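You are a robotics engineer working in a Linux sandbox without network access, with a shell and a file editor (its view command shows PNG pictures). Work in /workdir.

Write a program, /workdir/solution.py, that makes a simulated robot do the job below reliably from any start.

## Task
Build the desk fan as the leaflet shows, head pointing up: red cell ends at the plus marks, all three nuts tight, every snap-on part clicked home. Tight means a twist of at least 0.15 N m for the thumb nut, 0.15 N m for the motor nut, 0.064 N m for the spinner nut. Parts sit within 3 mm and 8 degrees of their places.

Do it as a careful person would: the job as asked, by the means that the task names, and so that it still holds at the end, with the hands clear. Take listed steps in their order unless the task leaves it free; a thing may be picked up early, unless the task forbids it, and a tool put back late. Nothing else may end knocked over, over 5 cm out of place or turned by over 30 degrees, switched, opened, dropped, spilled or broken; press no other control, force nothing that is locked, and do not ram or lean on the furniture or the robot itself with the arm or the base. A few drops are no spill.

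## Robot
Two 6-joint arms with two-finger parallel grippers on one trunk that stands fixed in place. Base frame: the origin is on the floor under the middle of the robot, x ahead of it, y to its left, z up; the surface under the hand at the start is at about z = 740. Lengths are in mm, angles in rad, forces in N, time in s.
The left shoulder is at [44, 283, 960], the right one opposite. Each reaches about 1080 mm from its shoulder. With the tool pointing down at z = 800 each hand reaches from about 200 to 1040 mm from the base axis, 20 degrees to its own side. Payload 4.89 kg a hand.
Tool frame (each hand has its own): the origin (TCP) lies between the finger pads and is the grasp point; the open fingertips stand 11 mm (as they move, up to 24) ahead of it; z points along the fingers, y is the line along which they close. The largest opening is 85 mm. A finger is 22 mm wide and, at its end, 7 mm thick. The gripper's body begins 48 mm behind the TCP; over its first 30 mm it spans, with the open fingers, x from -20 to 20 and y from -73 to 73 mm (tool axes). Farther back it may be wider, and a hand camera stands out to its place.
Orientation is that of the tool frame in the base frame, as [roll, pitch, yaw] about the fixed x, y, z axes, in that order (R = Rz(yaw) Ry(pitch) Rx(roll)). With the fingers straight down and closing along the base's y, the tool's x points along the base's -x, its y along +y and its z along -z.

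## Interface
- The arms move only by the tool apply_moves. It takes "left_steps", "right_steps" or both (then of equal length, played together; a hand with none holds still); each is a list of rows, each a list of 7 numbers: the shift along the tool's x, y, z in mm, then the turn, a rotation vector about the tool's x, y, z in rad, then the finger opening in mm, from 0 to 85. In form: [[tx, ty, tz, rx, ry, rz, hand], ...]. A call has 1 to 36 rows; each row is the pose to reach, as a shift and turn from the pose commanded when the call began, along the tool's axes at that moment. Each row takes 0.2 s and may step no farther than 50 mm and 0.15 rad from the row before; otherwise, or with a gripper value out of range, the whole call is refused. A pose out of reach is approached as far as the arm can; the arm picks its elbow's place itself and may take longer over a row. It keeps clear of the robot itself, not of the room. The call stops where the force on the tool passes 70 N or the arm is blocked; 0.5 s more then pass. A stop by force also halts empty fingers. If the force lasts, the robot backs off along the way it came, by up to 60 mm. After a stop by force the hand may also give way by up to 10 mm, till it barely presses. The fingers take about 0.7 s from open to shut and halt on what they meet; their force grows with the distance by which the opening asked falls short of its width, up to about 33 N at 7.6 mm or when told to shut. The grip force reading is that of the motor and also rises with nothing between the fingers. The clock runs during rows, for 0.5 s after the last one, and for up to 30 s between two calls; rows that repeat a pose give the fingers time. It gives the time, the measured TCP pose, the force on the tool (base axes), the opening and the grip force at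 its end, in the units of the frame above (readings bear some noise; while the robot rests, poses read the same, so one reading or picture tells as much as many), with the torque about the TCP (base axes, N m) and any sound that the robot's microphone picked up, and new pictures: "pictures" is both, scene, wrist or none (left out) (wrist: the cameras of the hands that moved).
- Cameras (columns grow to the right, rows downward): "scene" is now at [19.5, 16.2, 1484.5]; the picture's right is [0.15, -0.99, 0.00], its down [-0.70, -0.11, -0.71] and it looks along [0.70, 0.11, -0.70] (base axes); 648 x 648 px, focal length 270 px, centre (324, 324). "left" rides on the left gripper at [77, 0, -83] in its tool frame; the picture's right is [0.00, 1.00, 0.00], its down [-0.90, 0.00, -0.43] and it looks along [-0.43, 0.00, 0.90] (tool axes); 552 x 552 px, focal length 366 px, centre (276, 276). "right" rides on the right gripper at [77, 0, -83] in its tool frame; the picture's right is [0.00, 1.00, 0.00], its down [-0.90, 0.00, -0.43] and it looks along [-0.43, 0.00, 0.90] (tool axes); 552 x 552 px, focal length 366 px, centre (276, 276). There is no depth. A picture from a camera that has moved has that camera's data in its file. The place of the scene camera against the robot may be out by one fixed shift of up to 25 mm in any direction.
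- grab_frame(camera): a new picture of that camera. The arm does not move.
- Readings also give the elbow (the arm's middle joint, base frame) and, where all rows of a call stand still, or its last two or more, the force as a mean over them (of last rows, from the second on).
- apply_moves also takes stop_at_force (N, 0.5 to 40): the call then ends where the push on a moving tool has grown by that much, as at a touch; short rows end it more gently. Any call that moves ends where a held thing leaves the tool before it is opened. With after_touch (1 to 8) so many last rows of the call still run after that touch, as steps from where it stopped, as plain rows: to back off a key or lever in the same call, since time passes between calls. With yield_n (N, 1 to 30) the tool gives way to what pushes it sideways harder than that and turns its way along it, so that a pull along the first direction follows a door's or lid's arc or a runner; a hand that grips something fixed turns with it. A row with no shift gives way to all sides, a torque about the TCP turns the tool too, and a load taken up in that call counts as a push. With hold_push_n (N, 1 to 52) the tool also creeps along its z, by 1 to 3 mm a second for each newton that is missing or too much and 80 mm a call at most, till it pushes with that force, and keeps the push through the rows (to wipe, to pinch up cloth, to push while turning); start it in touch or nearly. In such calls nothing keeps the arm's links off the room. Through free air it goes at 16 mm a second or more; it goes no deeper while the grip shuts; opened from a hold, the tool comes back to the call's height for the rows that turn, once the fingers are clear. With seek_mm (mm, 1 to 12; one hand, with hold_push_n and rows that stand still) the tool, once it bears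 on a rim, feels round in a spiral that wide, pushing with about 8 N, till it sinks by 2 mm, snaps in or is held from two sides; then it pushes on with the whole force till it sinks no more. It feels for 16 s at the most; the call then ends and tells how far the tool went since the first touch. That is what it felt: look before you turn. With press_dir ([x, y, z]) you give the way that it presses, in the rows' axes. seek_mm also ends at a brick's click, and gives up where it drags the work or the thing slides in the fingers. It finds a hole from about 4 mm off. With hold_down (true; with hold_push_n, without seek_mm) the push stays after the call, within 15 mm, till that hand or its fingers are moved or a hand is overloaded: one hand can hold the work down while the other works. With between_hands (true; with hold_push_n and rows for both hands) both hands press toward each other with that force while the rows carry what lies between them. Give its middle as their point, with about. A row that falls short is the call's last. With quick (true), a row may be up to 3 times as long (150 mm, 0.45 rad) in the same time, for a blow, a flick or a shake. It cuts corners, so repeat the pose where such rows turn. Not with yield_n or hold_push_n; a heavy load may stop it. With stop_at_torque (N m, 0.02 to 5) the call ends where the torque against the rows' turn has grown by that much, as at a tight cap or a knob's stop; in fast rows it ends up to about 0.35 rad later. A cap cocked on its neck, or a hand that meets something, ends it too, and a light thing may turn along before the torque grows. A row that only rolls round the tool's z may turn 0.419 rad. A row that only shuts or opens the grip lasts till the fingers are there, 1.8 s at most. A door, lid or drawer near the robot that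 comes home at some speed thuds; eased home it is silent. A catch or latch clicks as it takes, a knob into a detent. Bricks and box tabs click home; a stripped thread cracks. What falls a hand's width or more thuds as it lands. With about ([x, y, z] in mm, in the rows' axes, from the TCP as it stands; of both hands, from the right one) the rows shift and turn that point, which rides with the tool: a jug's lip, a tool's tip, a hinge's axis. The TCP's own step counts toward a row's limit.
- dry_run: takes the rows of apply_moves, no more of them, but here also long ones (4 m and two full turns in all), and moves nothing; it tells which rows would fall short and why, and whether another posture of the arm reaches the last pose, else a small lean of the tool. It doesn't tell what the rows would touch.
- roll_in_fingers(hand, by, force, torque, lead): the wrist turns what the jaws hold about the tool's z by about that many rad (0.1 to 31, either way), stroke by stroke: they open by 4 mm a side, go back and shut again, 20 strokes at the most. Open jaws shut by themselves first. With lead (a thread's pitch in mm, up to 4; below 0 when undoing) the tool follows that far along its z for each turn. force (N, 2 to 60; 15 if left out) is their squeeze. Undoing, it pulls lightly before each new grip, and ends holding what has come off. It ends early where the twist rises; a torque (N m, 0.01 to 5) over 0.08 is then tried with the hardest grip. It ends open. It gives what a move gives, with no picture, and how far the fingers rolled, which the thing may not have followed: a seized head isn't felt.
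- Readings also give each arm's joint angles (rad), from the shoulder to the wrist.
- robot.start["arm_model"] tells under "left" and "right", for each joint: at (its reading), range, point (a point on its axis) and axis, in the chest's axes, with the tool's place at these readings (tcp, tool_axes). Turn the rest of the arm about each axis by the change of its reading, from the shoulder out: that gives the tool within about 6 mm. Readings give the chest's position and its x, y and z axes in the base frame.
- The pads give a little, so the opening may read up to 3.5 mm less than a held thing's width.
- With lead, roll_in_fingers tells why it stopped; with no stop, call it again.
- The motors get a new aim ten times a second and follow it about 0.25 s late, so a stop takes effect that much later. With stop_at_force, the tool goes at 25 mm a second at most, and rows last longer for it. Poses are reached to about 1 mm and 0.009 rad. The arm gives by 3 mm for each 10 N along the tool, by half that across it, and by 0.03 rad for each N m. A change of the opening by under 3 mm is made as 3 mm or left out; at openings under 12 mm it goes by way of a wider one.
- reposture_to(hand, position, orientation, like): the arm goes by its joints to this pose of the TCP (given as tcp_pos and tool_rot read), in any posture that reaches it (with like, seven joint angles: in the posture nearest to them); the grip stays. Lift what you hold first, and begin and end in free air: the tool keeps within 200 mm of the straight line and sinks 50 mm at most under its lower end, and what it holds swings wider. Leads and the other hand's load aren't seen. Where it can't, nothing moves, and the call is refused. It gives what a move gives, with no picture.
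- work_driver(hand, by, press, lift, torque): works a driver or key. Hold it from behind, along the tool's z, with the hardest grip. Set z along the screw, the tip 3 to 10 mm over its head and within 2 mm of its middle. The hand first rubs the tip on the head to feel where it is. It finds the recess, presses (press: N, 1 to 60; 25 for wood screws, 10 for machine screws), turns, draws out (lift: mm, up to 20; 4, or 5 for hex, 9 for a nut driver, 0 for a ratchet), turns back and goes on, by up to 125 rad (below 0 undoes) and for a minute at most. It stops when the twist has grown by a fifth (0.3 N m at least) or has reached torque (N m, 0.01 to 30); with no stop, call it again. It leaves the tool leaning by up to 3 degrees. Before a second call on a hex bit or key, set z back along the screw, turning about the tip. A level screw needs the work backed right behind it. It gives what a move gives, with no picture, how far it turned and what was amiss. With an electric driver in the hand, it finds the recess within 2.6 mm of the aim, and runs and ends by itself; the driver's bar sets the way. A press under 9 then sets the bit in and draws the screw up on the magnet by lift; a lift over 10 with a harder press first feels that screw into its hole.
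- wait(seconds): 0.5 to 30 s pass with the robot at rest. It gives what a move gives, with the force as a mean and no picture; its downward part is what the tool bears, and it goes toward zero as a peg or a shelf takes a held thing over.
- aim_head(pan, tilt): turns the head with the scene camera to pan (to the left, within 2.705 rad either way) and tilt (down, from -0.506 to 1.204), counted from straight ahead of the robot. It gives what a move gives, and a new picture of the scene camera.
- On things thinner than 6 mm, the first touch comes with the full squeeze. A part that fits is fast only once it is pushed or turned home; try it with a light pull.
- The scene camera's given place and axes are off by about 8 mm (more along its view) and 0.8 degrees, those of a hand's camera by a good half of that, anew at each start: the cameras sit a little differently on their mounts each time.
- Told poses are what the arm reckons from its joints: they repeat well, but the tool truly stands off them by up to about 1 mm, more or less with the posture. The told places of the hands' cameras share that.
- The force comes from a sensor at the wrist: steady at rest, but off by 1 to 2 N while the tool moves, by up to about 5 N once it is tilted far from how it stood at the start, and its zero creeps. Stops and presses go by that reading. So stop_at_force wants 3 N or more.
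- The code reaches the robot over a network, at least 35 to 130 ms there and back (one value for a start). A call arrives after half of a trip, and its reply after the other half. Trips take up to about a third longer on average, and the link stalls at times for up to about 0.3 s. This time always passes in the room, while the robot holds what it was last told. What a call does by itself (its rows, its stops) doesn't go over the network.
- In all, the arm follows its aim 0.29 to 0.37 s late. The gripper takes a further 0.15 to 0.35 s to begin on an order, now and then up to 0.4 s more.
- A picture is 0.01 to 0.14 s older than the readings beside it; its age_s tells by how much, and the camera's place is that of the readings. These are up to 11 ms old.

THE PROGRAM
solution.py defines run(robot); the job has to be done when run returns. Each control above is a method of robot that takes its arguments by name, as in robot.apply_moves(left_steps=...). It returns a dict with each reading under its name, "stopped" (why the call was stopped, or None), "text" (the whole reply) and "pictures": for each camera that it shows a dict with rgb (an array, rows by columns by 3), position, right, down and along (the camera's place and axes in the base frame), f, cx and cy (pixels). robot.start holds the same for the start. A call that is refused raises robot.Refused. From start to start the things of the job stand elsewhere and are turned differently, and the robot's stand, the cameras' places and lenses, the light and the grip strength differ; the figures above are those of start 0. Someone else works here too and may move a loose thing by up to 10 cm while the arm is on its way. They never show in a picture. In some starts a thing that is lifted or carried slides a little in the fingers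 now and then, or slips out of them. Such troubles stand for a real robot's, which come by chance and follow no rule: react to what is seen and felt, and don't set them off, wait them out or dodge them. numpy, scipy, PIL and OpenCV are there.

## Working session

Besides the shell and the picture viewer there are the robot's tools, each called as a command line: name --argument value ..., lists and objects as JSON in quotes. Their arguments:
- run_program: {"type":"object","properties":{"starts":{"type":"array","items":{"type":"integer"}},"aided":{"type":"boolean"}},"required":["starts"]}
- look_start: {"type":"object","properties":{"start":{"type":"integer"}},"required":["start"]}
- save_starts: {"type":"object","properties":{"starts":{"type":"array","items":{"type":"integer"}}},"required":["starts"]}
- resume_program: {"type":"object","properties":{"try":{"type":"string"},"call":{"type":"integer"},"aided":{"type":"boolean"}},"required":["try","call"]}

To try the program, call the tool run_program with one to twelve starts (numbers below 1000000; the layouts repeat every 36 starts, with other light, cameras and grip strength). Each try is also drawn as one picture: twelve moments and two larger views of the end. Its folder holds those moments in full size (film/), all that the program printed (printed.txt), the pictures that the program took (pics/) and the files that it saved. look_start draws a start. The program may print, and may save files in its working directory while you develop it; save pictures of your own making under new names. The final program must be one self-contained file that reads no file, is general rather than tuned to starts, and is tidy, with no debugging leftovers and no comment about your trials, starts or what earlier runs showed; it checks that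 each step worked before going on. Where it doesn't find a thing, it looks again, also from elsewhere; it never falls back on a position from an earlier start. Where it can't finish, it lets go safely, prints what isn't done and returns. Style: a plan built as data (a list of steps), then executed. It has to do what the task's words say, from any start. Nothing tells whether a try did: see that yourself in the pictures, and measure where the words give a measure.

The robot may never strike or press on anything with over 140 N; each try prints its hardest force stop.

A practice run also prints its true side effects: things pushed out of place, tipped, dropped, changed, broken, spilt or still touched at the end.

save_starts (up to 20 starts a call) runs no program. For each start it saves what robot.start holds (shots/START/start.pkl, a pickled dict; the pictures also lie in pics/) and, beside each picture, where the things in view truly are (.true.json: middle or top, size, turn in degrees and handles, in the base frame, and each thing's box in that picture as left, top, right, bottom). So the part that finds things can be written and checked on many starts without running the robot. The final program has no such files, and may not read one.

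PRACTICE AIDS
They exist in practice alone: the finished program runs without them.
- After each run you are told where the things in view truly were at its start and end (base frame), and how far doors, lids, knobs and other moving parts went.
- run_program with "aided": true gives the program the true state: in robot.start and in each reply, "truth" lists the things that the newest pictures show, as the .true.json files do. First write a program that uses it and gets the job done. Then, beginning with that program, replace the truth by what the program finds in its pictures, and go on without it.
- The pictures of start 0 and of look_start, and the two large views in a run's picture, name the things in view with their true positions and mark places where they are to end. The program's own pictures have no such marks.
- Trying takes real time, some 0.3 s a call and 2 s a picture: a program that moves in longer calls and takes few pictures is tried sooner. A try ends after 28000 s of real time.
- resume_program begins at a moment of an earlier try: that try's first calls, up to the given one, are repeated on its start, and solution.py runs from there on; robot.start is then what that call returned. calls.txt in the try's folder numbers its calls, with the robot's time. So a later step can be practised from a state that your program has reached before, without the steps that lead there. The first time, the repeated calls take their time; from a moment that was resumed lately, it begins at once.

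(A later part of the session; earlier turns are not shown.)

```bash
cd /workdir; wc -l src/*; grep -n "def lined_up" -A40 src/f_find.py; grep -n "def look_at_fan" -A45 src/*.py
```

```text
      0 src/__pycache__
    292 src/a_geom.py
    230 src/b_shapes.py
    294 src/c_fit.py
    232 src/d_arm.py
    181 src/e_kinds.py
    215 src/f_find.py
    159 src/f_hunt.py
    293 src/g_room.py
    679 src/h_job.py
     74 src/i_plan.py
   2649 total
124:def lined_up(shape, fit, views, blockers=()):
125-    """The fit, or one turned a little about its z if the edges that tell turns apart clearly speak for that."""
126-    poses = np.array([fit.pose @ turned(z=yaw) for yaw in ladder(0.35, 0.007)])
127-    best = poses[edge_scores(shape.telling, poses, views, blockers, fit.pose).argmax()]
128-    other = refine(shape, best, views, [0.5, 0.5, 0.5, 0.003, 0.003, 0.01], blockers, (2, 1.5, 1.5))
129-    before, after = (share_at(shape.telling, f.pose, views, blockers) for f in (fit, other))
130-    return other if after > max(before + 0.25, 0.55) else fit
131-
132-
133-def belly_down(pose):
134-    """A cell's pose, rolled about its length till its z is as steep as can be."""
135-    return pose @ frame((0, 0, 9)) @ turned(x=math.atan2(-pose[2, 1], pose[2, 2])) @ frame((0, 0, -9))
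136-
137-
138-def sloping_cell(fit, views, blockers):
139-    """A cell may lie with one end on its holder."""
140-    slopes, near = [fit.pose[:3, 1] * a for a in ladder(0.24, 0.04)], ladder(3, 1)
141-    other = search(CELL.shape, pose_grid(fit.pose, near, near, ladder(4, 1), slopes), views, CELL.leeway(5, 4, 0.15),
142-                   blockers, 2)
143-    other.pose = belly_down(other.pose)
144-    return other if other.share > fit.share + 0.1 else fit
145-
146-
147-def settle(kind, pose, views, blockers, span):
148-    """Fits a thing that lies on the table within the span of this pose, at any turn; gives the fit and its merit."""
149-    pixel = min(np.linalg.norm(view.eye - pose[:3, 3]) / view.f for view in views)
150-    pose, leeway = upright(*pose[:2, 3], TABLE_Z, yaw_of(pose)), kind.leeway(5, 0.5, 0.003)
151-    wobble = ladder(8 / kind.radius, 2 * pixel / kind.radius) if kind.period else [0]
152-    shifts = ladder(span, 1.6 * pixel)
153-    fits = [search(kind.shape, pose_grid(pose @ turned(z=flip), shifts, shifts, [rest], about_z(wobble)), views,
154-                   leeway, blockers, 2) for rest, flip in product(kind.rests, FLATS[:1 + (kind is TRAY)])]
155-    fit = max(fits, key=lambda f: f.share - 0.1 * (f.pose[2, 3] > TABLE_Z + 2.5))
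156-    if kind.period and fit.share > 0.2:
157-        fit = best_turn(kind, fit, views, blockers)
158-    if kind is CELL and len(views) > 1:
159-        fit = sloping_cell(fit, views, blockers)
160-    return fit, merit_of(kind, fit, views, blockers)
161-
162-
163-def choose(offers, wanted, known):
164-    """The best set of offers that are wanted and clash with nothing, with their merits."""
src/h_job.py:134:    def look_at_fan(self, arm, but=None):
src/h_job.py-135-        """Finds the fan anew, as this arm sees it, going by all its parts but one; gives the views."""
src/h_job.py-136-        for height, span in ((70, 4), (150, 110), (70, 4)):
src/h_job.py-137-            if arm not in self.fan_views:
src/h_job.py-138-                self.fan_views.clear()
src/h_job.py-139-                views = self.look_down(arm, self.bench.fitted(BASE).position, self.bench.top(self.bench.fan()) + height)
src/h_job.py-140-                keep_views('fan', views)  # DEV
src/h_job.py-141-                fit = self.fit_fan(views, span, but)
src/h_job.py-142-                if fit.share <= 0.35 and but and but.fast:
src/h_job.py-143-                    fit = self.fit_fan(views, span)
src/h_job.py-144-                if fit.share > 0.35:
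src/h_job.py-145-                    self.bench.shift_fan(fit.pose)
src/h_job.py-146-                    self.fan_views = {arm: views} if span < 10 else {}
src/h_job.py-147-        if arm not in self.fan_views:
src/h_job.py-148-            raise Trouble("the fan is not to be seen")
src/h_job.py-149-        return self.fan_views[arm]
src/h_job.py-150-
src/h_job.py-151-    def glance_at_fan(self, view):
src/h_job.py-152-        """Follows the fan by what one view shows of it past the load."""
src/h_job.py-153-        fan, pose, blockers = self.bench.whole_fan()
src/h_job.py-154-        fit = refine(fan, pose, [view], [0.4, 0.4, 0.2, 0, 0, 0.004], blockers)
src/h_job.py-155-        note('seat', self.bench.fitted(BASE), fit)  # DEV
src/h_job.py-156-        if fit.count > 60:
src/h_job.py-157-            if fit.share < 0.5:
src/h_job.py-158-                fit = max(fit, self.fit_fan([view], 4), key=lambda f: f.share - 0.1 * (f is not fit))
src/h_job.py-159-            if fit.share < 0.25:
src/h_job.py-160-                raise Trouble("the fan is no longer where it was")
src/h_job.py-161-            if fit.share > 0.45:
src/h_job.py-162-                self.bench.shift_fan(fit.pose)
src/h_job.py-163-
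src/h_job.py-164-    def steady(self, thing, views, place):
src/h_job.py-165-        """Fits a part of the fan closely, given that it is level and near this place."""
src/h_job.py-166-        leeway, blockers = [0.7, 0.7, 0.4, 0, 0, 0.015 * bool(thing.kind.period)], self.bench.around(thing)
src/h_job.py-167-        fit = refine(thing.kind.shape, levelled(thing.pose), views, leeway, blockers, (2, 1.5, 1.5), place)
src/h_job.py-168-        note('steady', thing.kind.name, delta(place, fit))  # DEV
src/h_job.py-169-        thing.pose = levelled(fit.pose)
src/h_job.py-170-
src/h_job.py-171-    def true_up(self, arm):
src/h_job.py-172-        """Finds how the camera sits on the hand, by looking at one large thing from several sides."""
src/h_job.py-173-        things = [thing for thing in self.bench.things if thing.kind in (BASE, MOTOR_GUARD, DOMED_GUARD)]
src/h_job.py-174-        thing = min(things, key=lambda t: math.dist(t.position[:2], arm.shoulder[:2]) - 150 * (t.kind is BASE))
src/h_job.py-175-        middle = arm.facing(thing.position + 125 * UP)
src/h_job.py-176-        views = self.views_from(arm, [middle @ frame(shift) @ turned(z=roll) for shift, roll in (
src/h_job.py-177-            ((0, 0, 0), -1.4), ((0, 60, 0), 0), ((40, 0, -65), 0), ((0, -60, 0), 0), ((0, 0, 0), 1.4))])
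src/h_job.py-178-        keep_views('true_up', views)  # DEV
src/h_job.py-179-        poses = [self.refit(thing, [view], 7, 3, 0.01)[0].pose for view in views]wc: src/__pycache__: Is a directory
```

```bash
cd /workdir; cat src/h_job.py
```

```text
# --------------------------------------------------------------------------- looking

TABLE_CORNERS = (390, -640), (1220, 820)
SURVEYS = ((0.0, 0.0, 0.5), (0.7, 0.5, 0.35), (-0.7, -0.4, 0.25))   # the tool's yaw, its shift, the merit that will do
ROLLS = (-1.4, 0.0, 1.4)
CLOSE_ROLLS = ((-1.2, 1.2), ROLLS, (-1.9, -0.7, 0.5), (-0.5, 0.7, 1.9))    # each for when the one before has failed


class Eyes:
    """Carries the hands' cameras about and keeps the bench true to what they see."""

    def __init__(self, bench):
        self.bench, self.fan_views = bench, {}      # views of the fan as it now is, by arm
        self.doubts = Counter()                     # for each kind, how often a close look has failed

    def park(self, arm):
        if arm.out:
            arm.run_through(self.bench.route(arm, arm.home))

    def go(self, arm, goal):
        self.park(self.bench.other(arm))
        arm.run_through(self.bench.route(arm, goal))

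    def views_from(self, arm, poses):
        arm.asked, views = 85.0, []
        self.park(self.bench.other(arm))
        for pose in poses:
            self.go(arm, self.bench.clear_over(arm, pose))
            views.append(arm.view())
        return views

    def look_down(self, arm, place, height, rolls=ROLLS, back=0):
        """Views of a place from above, with the wrist rolled differently and the camera drawn back by so much."""
        middle = arm.facing((*place[:2], height))
        rolls = sorted(rolls, reverse=bool(arm.posture(arm.pose).roll < 0))
        return self.views_from(arm, [middle @ turned(z=roll) @ frame((back, 0, 0)) for roll in rolls])

    def close_views(self, arm, thing, rolls):
        """Views of a thing from close by; from outside if it lies in the shadow of the fan's head."""
        height, outward = max(thing.top + 65, TABLE_Z + 105), (thing.centre - self.bench.fitted(BASE).position)[:2]
        if 68 < np.linalg.norm(outward) < 112 and thing.top < self.bench.top(self.bench.fan()) - 50:
            roll = arm.posture(upright(*thing.centre, math.atan2(*-outward[::-1])) @ DOWN).roll
            rolls = np.clip(0.55 * np.array(rolls) - np.clip(roll, -1.9, 1.9), -2.7, 2.7)
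            return self.look_down(arm, thing.centre, height, rolls, 45)
        return self.look_down(arm, thing.centre, height, rolls)

    def nearer_arm(self, place):
        """The arm to look at a place with, rather one that is out already."""
        return min(self.bench.arms, key=lambda arm: math.dist(arm.shoulder[:2], place[:2]) - 150 * arm.out)

    def refit(self, thing, views, span=3.0, height=0.5, tilt=0.003, turn=0.0):
        """Fits the thing within the span of where it is thought to be; gives the fit and its merit."""
        kind, blockers, shifts = thing.kind, self.bench.around(thing), ladder(span, 0.8)
        turns = about_z(ladder(max(3 / kind.radius, turn), 1 / kind.radius) if kind.period else [0])
        poses = pose_grid(thing.pose, shifts, shifts, ladder(height, 1.0) if height > 1 else [0], turns)
        fit = search(kind.shape, poses, views, kind.leeway(5, height, tilt), blockers, 2, thing.pose)
        return fit, merit_of(kind, fit, views, blockers)

    def take_stock(self, views, things, corners):
        """Checks that these things are where they were, and looks for all that are missing between the corners."""
        for thing in (thing for thing in things if thing.kind is not LEAFLET):
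            near = nearest_views(views, thing.pose, thing.kind)
            leeway = (2.0, 0.03) if thing.askew else (1.0, 0.003)
            fit, thing.merit = self.refit(thing, near, 3, *leeway) if near else (None, 0)
            note('stock', thing, fit, thing.merit)  # DEV
            if thing.merit > 0.3:
                thing.pose = fit.pose
            elif near and fit.count > 40:
                self.bench.things.remove(thing)
        chart = Chart(views, *corners)
        if self.bench.missing():
            self.bench.things += find_things(chart, self.bench.missing(), self.bench.standing())
            note('missing', [k.name for k in self.bench.missing()])  # DEV
        for base in self.bench.loose(BASE):
            base.pose, base.fitted = levelled(base.pose), True
        return chart

    def survey(self, wanted):
        """Looks over the whole table, again from elsewhere while things of the wanted kinds are missing."""
        for yaw, shift, bar in SURVEYS:
            views, known = [], list(self.bench.things)
            for arm, ys in zip(self.bench.arms, ((130, 390, 650), (-110, -370))):
                stations = [(x, y) for k, y in enumerate(ys) for x in (520, 690, 860)[::(-1) ** k]]
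                views += self.views_from(arm, [upright(x - 60 * abs(shift), y + 200 * shift, 990, yaw) @ DOWN
                                               for x, y in stations])
            keep_views('survey', views)  # DEV
            self.bench.map_table(self.take_stock(views, self.bench.loose(), TABLE_CORNERS))
            for thing in self.bench.loose():
                if known and thing not in known and thing.kind.grips and self.bench.fan():
                    with reporting():
                        self.look_at(self.nearer_arm(thing.position), thing)
            for kind in self.bench.missing():
                if kind in wanted and kind.grips and self.bench.fan():
                    self.track_down(kind, upright(), views, math.inf, bar) or self.search_fan(kind, bar - 0.1)
            if not set(wanted) & set(self.bench.missing()):
                return

    def look_at(self, arm, thing):
        """Finds the thing and its neighbours anew from close by; gives the views."""
        place = thing.centre[:2]
        views = self.close_views(arm, thing, CLOSE_ROLLS[self.doubts[thing.kind] % len(CLOSE_ROLLS)])
        keep_views('at_' + thing.kind.name, views)  # DEV
        span = thing.kind.radius + 45
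        near = [t for t in self.bench.loose() if math.dist(t.centre[:2], place) < t.kind.radius + span]
        self.take_stock(views, near, (place - 150, place + 150))
        if thing in self.bench.things and thing.merit < 0.45 and not thing.askew:
            self.bench.things.remove(thing)
        if thing not in self.bench.things:
            if thing.kind in self.bench.missing():
                self.make_out(thing, views)
                if thing.merit > 0.36:
                    self.bench.things.append(thing)
            if thing not in self.bench.things or thing.askew:
                self.doubts[thing.kind] += 1
                raise Trouble(f"the {thing.kind.name} is no longer as it was")
        if thing.kind.period == TURN and not thing.askew:
            thing.pose = best_turn(thing.kind, Fit(thing.pose, 0, 0, None), views, self.bench.around(thing)).pose
        return views

    def fit_fan(self, views, span, but=None):
        """Fits the fan as a whole, shifted within the span and, if that looks clearly better, turned."""
        fan, pose, blockers = self.bench.whole_fan(but)
        leeway, shifts, yaws = [1, 1, 0.3, 0, 0, 0.01], ladder(span, 1.0), ladder(math.pi / 2, 0.012)
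        moved = search(fan, pose_grid(pose, shifts, shifts), views, leeway, blockers, 2, pose)
        scores = edge_scores(fan.telling, pose_grid(moved.pose, turns=about_z(yaws)), views, blockers)
        spun = search(fan, pose_grid(moved.pose @ turned(z=yaws[scores.argmax()]), ladder(2, 1), ladder(2, 1)), views,
                      leeway, blockers, 1)
        shares = [fit.share + share_at(fan.telling, fit.pose, views, blockers) for fit in (moved, spun)]
        note('fan', self.bench.fitted(BASE), moved, 'spun', spun, np.round(shares, 2))  # DEV
        return spun if shares[1] > shares[0] + 0.08 else moved

    def look_at_fan(self, arm, but=None):
        """Finds the fan anew, as this arm sees it, going by all its parts but one; gives the views."""
        for height, span in ((70, 4), (150, 110), (70, 4)):
            if arm not in self.fan_views:
                self.fan_views.clear()
                views = self.look_down(arm, self.bench.fitted(BASE).position, self.bench.top(self.bench.fan()) + height)
                keep_views('fan', views)  # DEV
                fit = self.fit_fan(views, span, but)
                if fit.share <= 0.35 and but and but.fast:
                    fit = self.fit_fan(views, span)
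                if fit.share > 0.35:
                    self.bench.shift_fan(fit.pose)
                    self.fan_views = {arm: views} if span < 10 else {}
        if arm not in self.fan_views:
            raise Trouble("the fan is not to be seen")
        return self.fan_views[arm]

    def glance_at_fan(self, view):
        """Follows the fan by what one view shows of it past the load."""
        fan, pose, blockers = self.bench.whole_fan()
        fit = refine(fan, pose, [view], [0.4, 0.4, 0.2, 0, 0, 0.004], blockers)
        note('seat', self.bench.fitted(BASE), fit)  # DEV
        if fit.count > 60:
            if fit.share < 0.5:
                fit = max(fit, self.fit_fan([view], 4), key=lambda f: f.share - 0.1 * (f is not fit))
            if fit.share < 0.25:
                raise Trouble("the fan is no longer where it was")
            if fit.share > 0.45:
                self.bench.shift_fan(fit.pose)

    def steady(self, thing, views, place):
        """Fits a part of the fan closely, given that it is level and near this place."""
        leeway, blockers = [0.7, 0.7, 0.4, 0, 0, 0.015 * bool(thing.kind.period)], self.bench.around(thing)
        fit = refine(thing.kind.shape, levelled(thing.pose), views, leeway, blockers, (2, 1.5, 1.5), place)
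        note('steady', thing.kind.name, delta(place, fit))  # DEV
        thing.pose = levelled(fit.pose)

    def true_up(self, arm):
        """Finds how the camera sits on the hand, by looking at one large thing from several sides."""
        things = [thing for thing in self.bench.things if thing.kind in (BASE, MOTOR_GUARD, DOMED_GUARD)]
        thing = min(things, key=lambda t: math.dist(t.position[:2], arm.shoulder[:2]) - 150 * (t.kind is BASE))
        middle = arm.facing(thing.position + 125 * UP)
        views = self.views_from(arm, [middle @ frame(shift) @ turned(z=roll) for shift, roll in (
            ((0, 0, 0), -1.4), ((0, 60, 0), 0), ((40, 0, -65), 0), ((0, -60, 0), 0), ((0, 0, 0), 1.4))])
        keep_views('true_up', views)  # DEV
        poses = [self.refit(thing, [view], 7, 3, 0.01)[0].pose for view in views]
        correction, fit = camera_from_turns(views, thing.kind.shape, poses)
        note('camera', arm.name, thing, fit, correction[:3, 3], 1e3 * rotvec(correction), 'was', arm.correction[:3, 3], 1e3 * rotvec(arm.correction))  # DEV
        if fit.share < 0.6:
            self.look_at_fan(arm) if thing.fitted else self.look_at(arm, thing)
            raise Trouble(f"the views of the {thing.kind.name} do not agree")
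        arm.correction, thing.pose = correction, levelled(fit.pose)

    def make_out(self, thing, views):
        """Finds which way up the thing lies, near its pose, in these close views."""
        hunt = Hunt(thing.kind, views, [t for t in self.bench.standing() if t is not thing], self.bench.places)
        thing.merit, thing.pose = hunt.finds(thing.pose, 16 + 0.3 * thing.kind.radius)[0]
        thing.askew = not thing.stands
        note('made out', thing, thing.merit, thing.askew, truly_seated(thing, thing.pose))  # DEV
        if thing.stands:
            thing.pose = settle(thing.kind, thing.pose, views, self.bench.around(thing), 3)[0].pose

    def look_closely(self, thing):
        views = self.close_views(self.nearer_arm(thing.centre), thing, ROLLS)
        keep_views('close_' + thing.kind.name, views)  # DEV
        self.make_out(thing, views)

    def track_down(self, kind, pose, views, span, bar):
        """Looks closely at the likeliest places of a missing thing; tells whether one of them was good enough."""
        finds, sightings = Hunt(kind, views, self.bench.standing(), self.bench.places).finds(pose, span), []
        note('finds', *(f'{m:.2f}' + P(p) for m, p in finds[:4]))  # DEV
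        for merit, found in finds:
            guess = Thing(kind, found, askew=True)
            if (merit > max(0.17, 0.7 * finds[0][0]) and len(sightings) < 3
                    and all(math.dist(guess.centre, seen.centre) > 16 + 0.3 * kind.radius for seen in sightings)):
                self.bench.things.append(guess)
                try:
                    self.look_closely(guess)
                finally:
                    self.bench.things.remove(guess)
                sightings.append(guess)
        good = sorted((seen for seen in sightings if seen.merit > bar), key=lambda seen: seen.merit)
        self.bench.things += good[-1:]
        return bool(good)

    def search_fan(self, kind, bar):
        """Looks into the fan and under its head from all sides; tells whether the missing thing was found."""
        base = self.bench.fitted(BASE)
        arm = self.nearer_arm(base.position)
        views = self.look_at_fan(arm) + self.look_down(arm, base.position, TABLE_Z + 150, (-2.4, -0.8, 0.8, 2.4), 100)
        keep_views('round_' + kind.name, views)  # DEV
        self.fan_views.clear()
        return self.track_down(kind, base.pose, views, 115, bar)

    def look_again(self, thing):
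        """Looks around the place where a thing fell, then round the fan, then all over the table."""
        kind, place = thing.kind, thing.centre[:2]
        height = max(TABLE_Z + 210, self.bench.top(self.bench.fan()) + 90)
        views = self.look_down(self.nearer_arm(place), place, height)
        keep_views('lost_' + thing.kind.name, views)  # DEV
        self.take_stock(views, [t for t in self.bench.loose() if math.dist(t.centre[:2], place) < 200],
                        (place - 220, place + 220))
        self.bench.things.remove(thing)
        if not (self.track_down(kind, thing.pose, views, 220, 0.38) or self.search_fan(kind, 0.34)):
            self.survey([kind])

    def look_at_grip(self, arm):
        """Finds how the fingers have closed on the thing, and notes how it looks between them."""
        view, kind = arm.view().from_tool(), arm.load.kind
        keep_views('grip_' + kind.name, [view], arm)  # DEV
        blockers = [(shape, inv(arm.pose) @ pose) for shape, pose in self.bench.around(arm.load)]
        leeway = [0.6, 0.3, 0.4, 0.005, 0.005, 0.02 * bool(kind.period)]
        fit, arm.trace = refine(kind.shape, arm.grip, [view], leeway, blockers, (3, 2, 1.5, 1.5)), kind.shape
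        note('grip', kind.name, delta(arm.grip, fit), truly(arm, fit.pose))  # DEV
        if fit.share > 0.4 and fit.count > 0.7 * len(visible_edges(view, kind.shape, fit.pose, ())[0]):
            arm.grip, arm.trace = fit.pose, traced(kind.shape, fit.pose, view, blockers)

    def look_at_load(self, arm, least=0.0):
        """Finds how the load sits in the fingers by now, if it has shifted by the least or more; gives the view."""
        view, kind = arm.view(), arm.load.kind
< truncated lines 254-367 >
...m.pose @ arm.grip
        note('leave', thing, self.bench.leaving(arm, arm.pose, arm.width, thing), self.bench.leaving(arm, raised(arm.pose, 2), arm.width, thing), forces(arm))  # DEV
        arm.fingers(self.bench.leaving(arm, arm.pose, arm.width, thing)[1])
        arm.rise(35)

    def set_down(self, arm, place):
        self.carry(arm, place, 14)
        self.eyes.look_at_load(arm)
        arm.descend(raised(place, -4) @ inv(arm.grip), 1.5, 4.0)
        thing = arm.load
        self.let_go(arm)
        note('set down', thing)  # DEV
        if not thing.askew:
            thing.pose = upright(*thing.position[:2], TABLE_Z, yaw_of(thing.pose))

    def move_nearer(self, thing, places, leans, choice):
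        """Sets the thing down where it can be taken more easily than by that choice; tells whether it did."""
        first, then = self.bench.detour(thing, places, leans)
        if not first or (choice and max(first.taking, then.taking) > choice.taking - 2):
            return False
        self.take(first)
        self.set_down(first.arm, first.place)
        return True

    def make_way(self, *seats):
        """Rehearses these seats, and fetches the parts that the growing fan would put out of easy reach."""
        twins = {copy.copy(thing): thing for thing in self.bench.things}
        later, awkward = Bench(self.arms, twins), []
        for seat in seats:
            if not later.loose(seat.kind):
                break
            places = seat.places(later)
            choice = later.choose(later.loose(seat.kind), places, seat.leans)
            twin = choice.thing if choice else later.loose(seat.kind)[0]
            if not choice or choice.taking > 6:
                awkward.append((twins[twin], places, seat.leans, choice))
            twin.pose, twin.fitted = places[0], True
        for case in awkward:
            self.move_nearer(*case)

    def fetch(self, seat):
        """Takes a part for the seat; gives the arm that holds it and its place in the parent's frame."""
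        if not self.bench.loose(seat.kind):
            self.eyes.survey([seat.kind])
        things, places = [thing for thing in self.bench.loose(seat.kind) if not thing.askew], seat.places(self.bench)
        if not things:
            raise Trouble(f"no {seat.kind.name} is seen standing ready")
        things = [thing for thing in things if self.bench.on_fan(thing)] or things
        choice = self.bench.choose(things, places, seat.leans)
        if not choice or choice.taking > 6:
            awkward = [choice.thing] if choice else things
            if any(self.move_nearer(thing, places, seat.leans, choice) for thing in awkward):
                choice = self.bench.choose(things, places, seat.leans)
        if not choice:
            things[0].askew = True
            raise Trouble(f"no hand can take the {seat.kind.name}")
        parent = self.bench.fitted(seat.parent)
        local = inv(parent.pose) @ choice.place
        self.eyes.steady(parent, self.eyes.look_at_fan(choice.arm), parent.pose)
        self.take(choice)
        return choice.arm, local

    def bring(self, seat):
        """Brings a part onto its seat and keeps hold of it; gives the arm and the tool's pose with the part home."""
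        arm, local = self.fetch(seat)
        parent = self.bench.fitted(seat.parent)
        self.eyes.fan_views.clear()
        self.silence.setdefault(seat.kind, self.link.clicks)
        rest = seat.slack - seat.give
        for _ in range(2):
            self.carry(arm, parent.pose @ local, seat.entry + 9)
            self.eyes.glance_at_fan(self.eyes.look_at_load(arm))
            goal = parent.pose @ local @ inv(arm.grip)
            arm.move(raised(goal, seat.entry + 4))
            arm.descend(raised(goal, -2), 1.0, 3.5)
            note('touch', (arm.pose - goal)[:3, 3], forces(arm))  # DEV
            for radius in (0, 0.8, 1.5, 2.3):
                if arm.pose[2, 3] - goal[2, 3] > rest + 1.5:
                    arm.wiggle(5, radius) if radius else arm.press(5)
                    note('wiggle', radius, (arm.pose - goal)[:3, 3], forces(arm))  # DEV
            if arm.pose[2, 3] - goal[2, 3] < rest + 1.8:
                return arm, goal
            print(f"The {seat.kind.name} does not go in yet.")
            arm.rise(seat.entry + 10)
        raise Trouble(f"the {seat.kind.name} does not go in")

    def clicks(self, kind):
        return self.link.clicks - self.silence[kind]

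    def occupy(self, seat, thing):
        thing.fitted, self.seated[seat] = True, thing

    def check(self, seat):
        """Sees that the part sits on its seat; if it does not and is still free, it counts as loose again."""
        arm = next(iter(self.eyes.fan_views), None) or max(self.arms, key=lambda arm: arm.out)
        thing = self.seated[seat]
        views = self.eyes.look_at_fan(arm, thing)
        place = min(seat.places(self.bench), key=lambda place: gap(place, thing.pose)[1])
        slack, fits = 0 if thing.fast else seat.slack, []
        for pose in (thing.pose, raised(place, slack / 2)):
            thing.pose = pose
            fits.append(self.eyes.refit(thing, views, 2.5, 3.0, 0.05, 0.1))
        fit, merit = max(fits, key=lambda pair: pair[1])
        if seat.kind is DOMED_GUARD:
            fit = lined_up(seat.kind.shape, fit, views, self.bench.around(thing))
        off = inv(place) @ fit.pose
        note('check', thing.kind.name, off, fit.share, fit.count, merit, truly_seated(thing, fit.pose))  # DEV
        near = math.hypot(*off[:2, 3]) < (3.2 if thing.fast else 2.2) and off[2, 3] < slack + 2.2
        square = tilt_of(off) < 0.1 and (abs(yaw_of(off)) < seat.skew or not seat.kind.period)
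        if merit > 0.3 and near and square:
            thing.pose = fit.pose
            self.eyes.steady(thing, views, raised(place, np.clip(off[2, 3], 0, slack)))
        elif thing.fast:
            print(f"The {seat.kind.name} is fast, but does not look as it should.")
        else:
            del self.seated[seat]
            thing.pose, thing.fitted, thing.lost, thing.askew = fit.pose, False, merit <= 0.3, tilt_of(off) > 0.1
            raise Trouble(f"the {seat.kind.name} does not sit on its seat")

    def lay(self, seat):
        if seat not in self.seated:
            arm, goal = self.bring(seat)
            if seat.give:
                arm.move(raised(arm.pose, goal[2, 3] + seat.slack - arm.pose[2, 3]))
            self.occupy(seat, arm.load)
            self.let_go(arm)
        self.check(seat)

    def snap(self, seat):
        if seat not in self.seated:
            arm = self.bring(seat)[0]
            goal = arm.pose  # DEV
            for force in (12, 20, 27, 34):
                if not self.clicks(seat.kind):
                    arm.press(force)
                    note('press', force, (arm.pose - goal)[:3, 3], forces(arm))  # DEV
            if self.clicks(seat.kind):
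                self.occupy(seat, arm.load)
                arm.load.fast = True
            arm.press(1.5)
            if seat not in self.seated:
                raise Trouble(f"the {seat.kind.name} does not click home")
            self.let_go(arm)
        self.check(seat)

    def regrip(self, arm, lowest, roll):
        """Opens the fingers, rolls the wrist back and takes hold again; gives the twist that the free hand reads."""
        pose, nut, arm.load = arm.pose, arm.load, None
        arm.fingers(arm.width + 9)
        arm.move(raised(pose, max(0, lowest - pose[2, 3])))
        arm.roll(arm.posture(arm.pose).roll - roll, 0.41)
        readings = [arm.stand() or arm.twist for _ in range(3 if roll < WIND else 0)]
        arm.fingers(0)
        arm.load = nut
        return np.mean(readings) if readings else 0.0

    def take_again(self, seat):
        """Takes hold of a nut that is on its thread; gives the arm and the tool's pose with the nut home."""
        nut = self.seated[seat]
        self.check(seat)
        choice = self.bench.choose([nut], [nut.pose], seat.leans)
        if not choice:
            raise Trouble(f"no hand can take the {seat.kind.name}")
        self.eyes.steady(nut, self.eyes.look_at_fan(choice.arm), nut.pose)
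        self.eyes.fan_views.clear()
        self.grasp(choice)
        return choice.arm, raised(choice.arm.pose, seat.places(self.bench)[0][2, 3] - nut.pose[2, 3])

    def screw(self, seat):
        if seat not in self.seated or not self.seated[seat].fast:
            arm, goal = self.take_again(seat) if seat in self.seated else self.bring(seat)
            self.occupy(seat, arm.load)
            for _ in range(14):
                arm.press(5, 4)
                stopped = arm.roll(arm.posture(arm.pose).roll + WIND, 0.15, hold_push_n=5, stop_at_torque=0.09)
                note('stroke', _, round(arm.posture(arm.pose).roll, 2), (arm.pose - goal)[:3, 3], forces(arm))  # DEV
                if not stopped:
                    self.regrip(arm, goal[2, 3], WIND)
                elif self.tighten(arm, goal[2, 3], 1.5 * seat.twist + 0.03):
                    break
            else:
                raise Trouble(f"the {seat.kind.name} does not get tight")
            arm.load.fast = True
            self.let_go(arm)
        self.check(seat)

    def tighten(self, arm, lowest, aim):
        """Tells whether the nut has taken the twist aimed at, and then meets a new grip with it from the first."""
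        for again in range(4):
            zero = self.regrip(arm, lowest, max(arm.posture(arm.pose).roll + 0.01, -1) if again else 1.5)
            twists = self.twist_on(arm, aim, zero, 0.04 if again else 0.1)
            if twists[-1] < aim and np.mean(twists[-8:]) < 0.75 * aim:
                return False
            if again and np.median(twists[1:]) > 0.7 * aim:
                return True
        return False

    def twist_on(self, arm, aim, zero, longest):
        """Turns in small steps till the twist is at the aim, pushing the fan onto the table; gives the twists."""
        arm.press(14)
        twists = [0.0]
        heights = [arm.pose[2, 3]]  # DEV
        while twists[-1] < aim and len(twists) < (30 if max(twists) > 0.07 else 12):
            step = np.clip(0.5 * (aim - twists[-1]), 0.03, longest)
            arm.send([[0, 0, 0, 0, 0, step]] * 4, hold_push_n=14)
            twists.append(arm.twist - zero)
            heights.append(arm.pose[2, 3])  # DEV
        note('twists', np.round(twists, 2).tolist(), 'zero', zero, 'sank', np.round(heights[0] - np.array(heights[1:]), 1).tolist())  # DEV
        arm.press(2, 4)
        return twists

    def press_home(self, *seats):
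        """Pushes two parts on opposite sides of the fan home with both hands, so that it does not tip."""
        if self.clicks(seats[0].kind) < 2:
            for seat in seats:
                self.lay(seat)
            self.press_both(seats)
        if self.clicks(seats[0].kind) < 2:
            raise Trouble(f"a {seats[0].kind.name} does not click home")
        for seat in seats:
            self.seated[seat].fast = True
            self.check(seat)

    def mend(self, *seats):
        """Pushes these parts home again if they were heard to pop off."""
        if self.link.pops:
            self.silence[seats[0].kind], self.link.pops = self.link.clicks - max(2 - self.link.pops, 0), 0
        self.press_home(*seats)

    def press_both(self, seats):
        pair = self.bench.presses([self.seated[seat] for seat in seats])
        self.eyes.fan_views.clear()
        for arm in self.arms:
            self.eyes.park(arm)
        for aside in (110, 0):
            for arm, pose in pair:
                note('presser', arm.name, pose, arms_apart(*(a.balls(p) for a, p in pair)))  # DEV
                arm.asked = 0.0
                arm.run_through(self.bench.route(arm, shifted(pose, (0, arm.side * aside, 20))))
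        for arm, pose in pair:
            arm.descend(raised(pose, -5), 1.0, 3.5)
            note('touch', (arm.pose - pose)[:3, 3], forces(arm))  # DEV
        reached = []
        for force in (7, 14, 20, 26, 32):
            if self.clicks(seats[0].kind) < 2:
                reached.append(force)
                for arm, _ in pair:
                    arm.press(force)
                    note('press', force, arm.name, (arm.pose - _)[:3, 3], forces(arm))  # DEV
        for force in [*reached[-2::-1], 1.5]:
            for arm in self.arms:
                arm.press(force, 4)
        for arm in self.arms:
            arm.rise(25)
        for arm in self.arms:
            arm.run_through(self.bench.route(arm, shifted(arm.pose, (0, arm.side * 110, 0))))

    def put_away(self, arm):
        """Sets the load down on a spare place or, failing that, on whatever lies under it."""
        thing = arm.load
        rest = thing.kind.shape.resting(thing.pose) if thing.askew else np.eye(4)
        places = sorted((place @ rest for place in self.bench.spare_places(thing, [arm])),
                        key=lambda place: self.bench.leaving(arm, place @ inv(arm.grip), arm.width, thing)[0])
        for place in places[::5]:
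            with reporting():
                if arm.load:
                    self.set_down(arm, place)
        if arm.load:
            arm.descend(frame((*arm.pose[:2, 3], TABLE_Z), arm.pose[:3, :3]))
            self.let_go(arm)
            thing.lost = True

    def free_hands(self):
        """What the hands hold is set down, and they rise clear."""
        self.eyes.fan_views.clear()
        for arm in self.arms:
            if arm.load and not arm.load.fitted:
                self.put_away(arm)
            elif arm.load:
                self.let_go(arm)
            elif arm.out:
                if arm.asked == 0 and arm.opening > 2:
                    arm.fingers(arm.opening + 8)
                arm.rise(35)

    def stand_up(self, thing):
        """Sets a thing that lies askew upright on the table, or a stage nearer to that."""
        choice = self.bench.rescue(thing)
        if not choice:
            thing.lost = True
            raise Trouble(f"no hand can pick up the {thing.kind.name}")
        if math.dist(thing.centre[:2], self.bench.fitted(BASE).position[:2]) < 170 + thing.kind.radius:
            self.eyes.look_at_fan(choice.arm)
            self.eyes.fan_views.clear()
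        try:
            self.take(choice)
        except Trouble:
            thing.lost = choice.arm.load is not thing
            raise
        self.set_down(choice.arm, choice.place)
        self.eyes.look_closely(thing)
        thing.lost = thing.merit < 0.38

    def recover(self):
        """Frees the hands, finds what fell and stands it up again."""
        for _ in range(9):
            with reporting():
                self.free_hands()
                astray = sorted((t for t in self.bench.things if t.lost or t.askew), key=lambda t: (not t.lost, -t.top))
                if not astray:
                    return
                (self.eyes.look_again if astray[0].lost else self.stand_up)(astray[0])
        self.free_hands()
```

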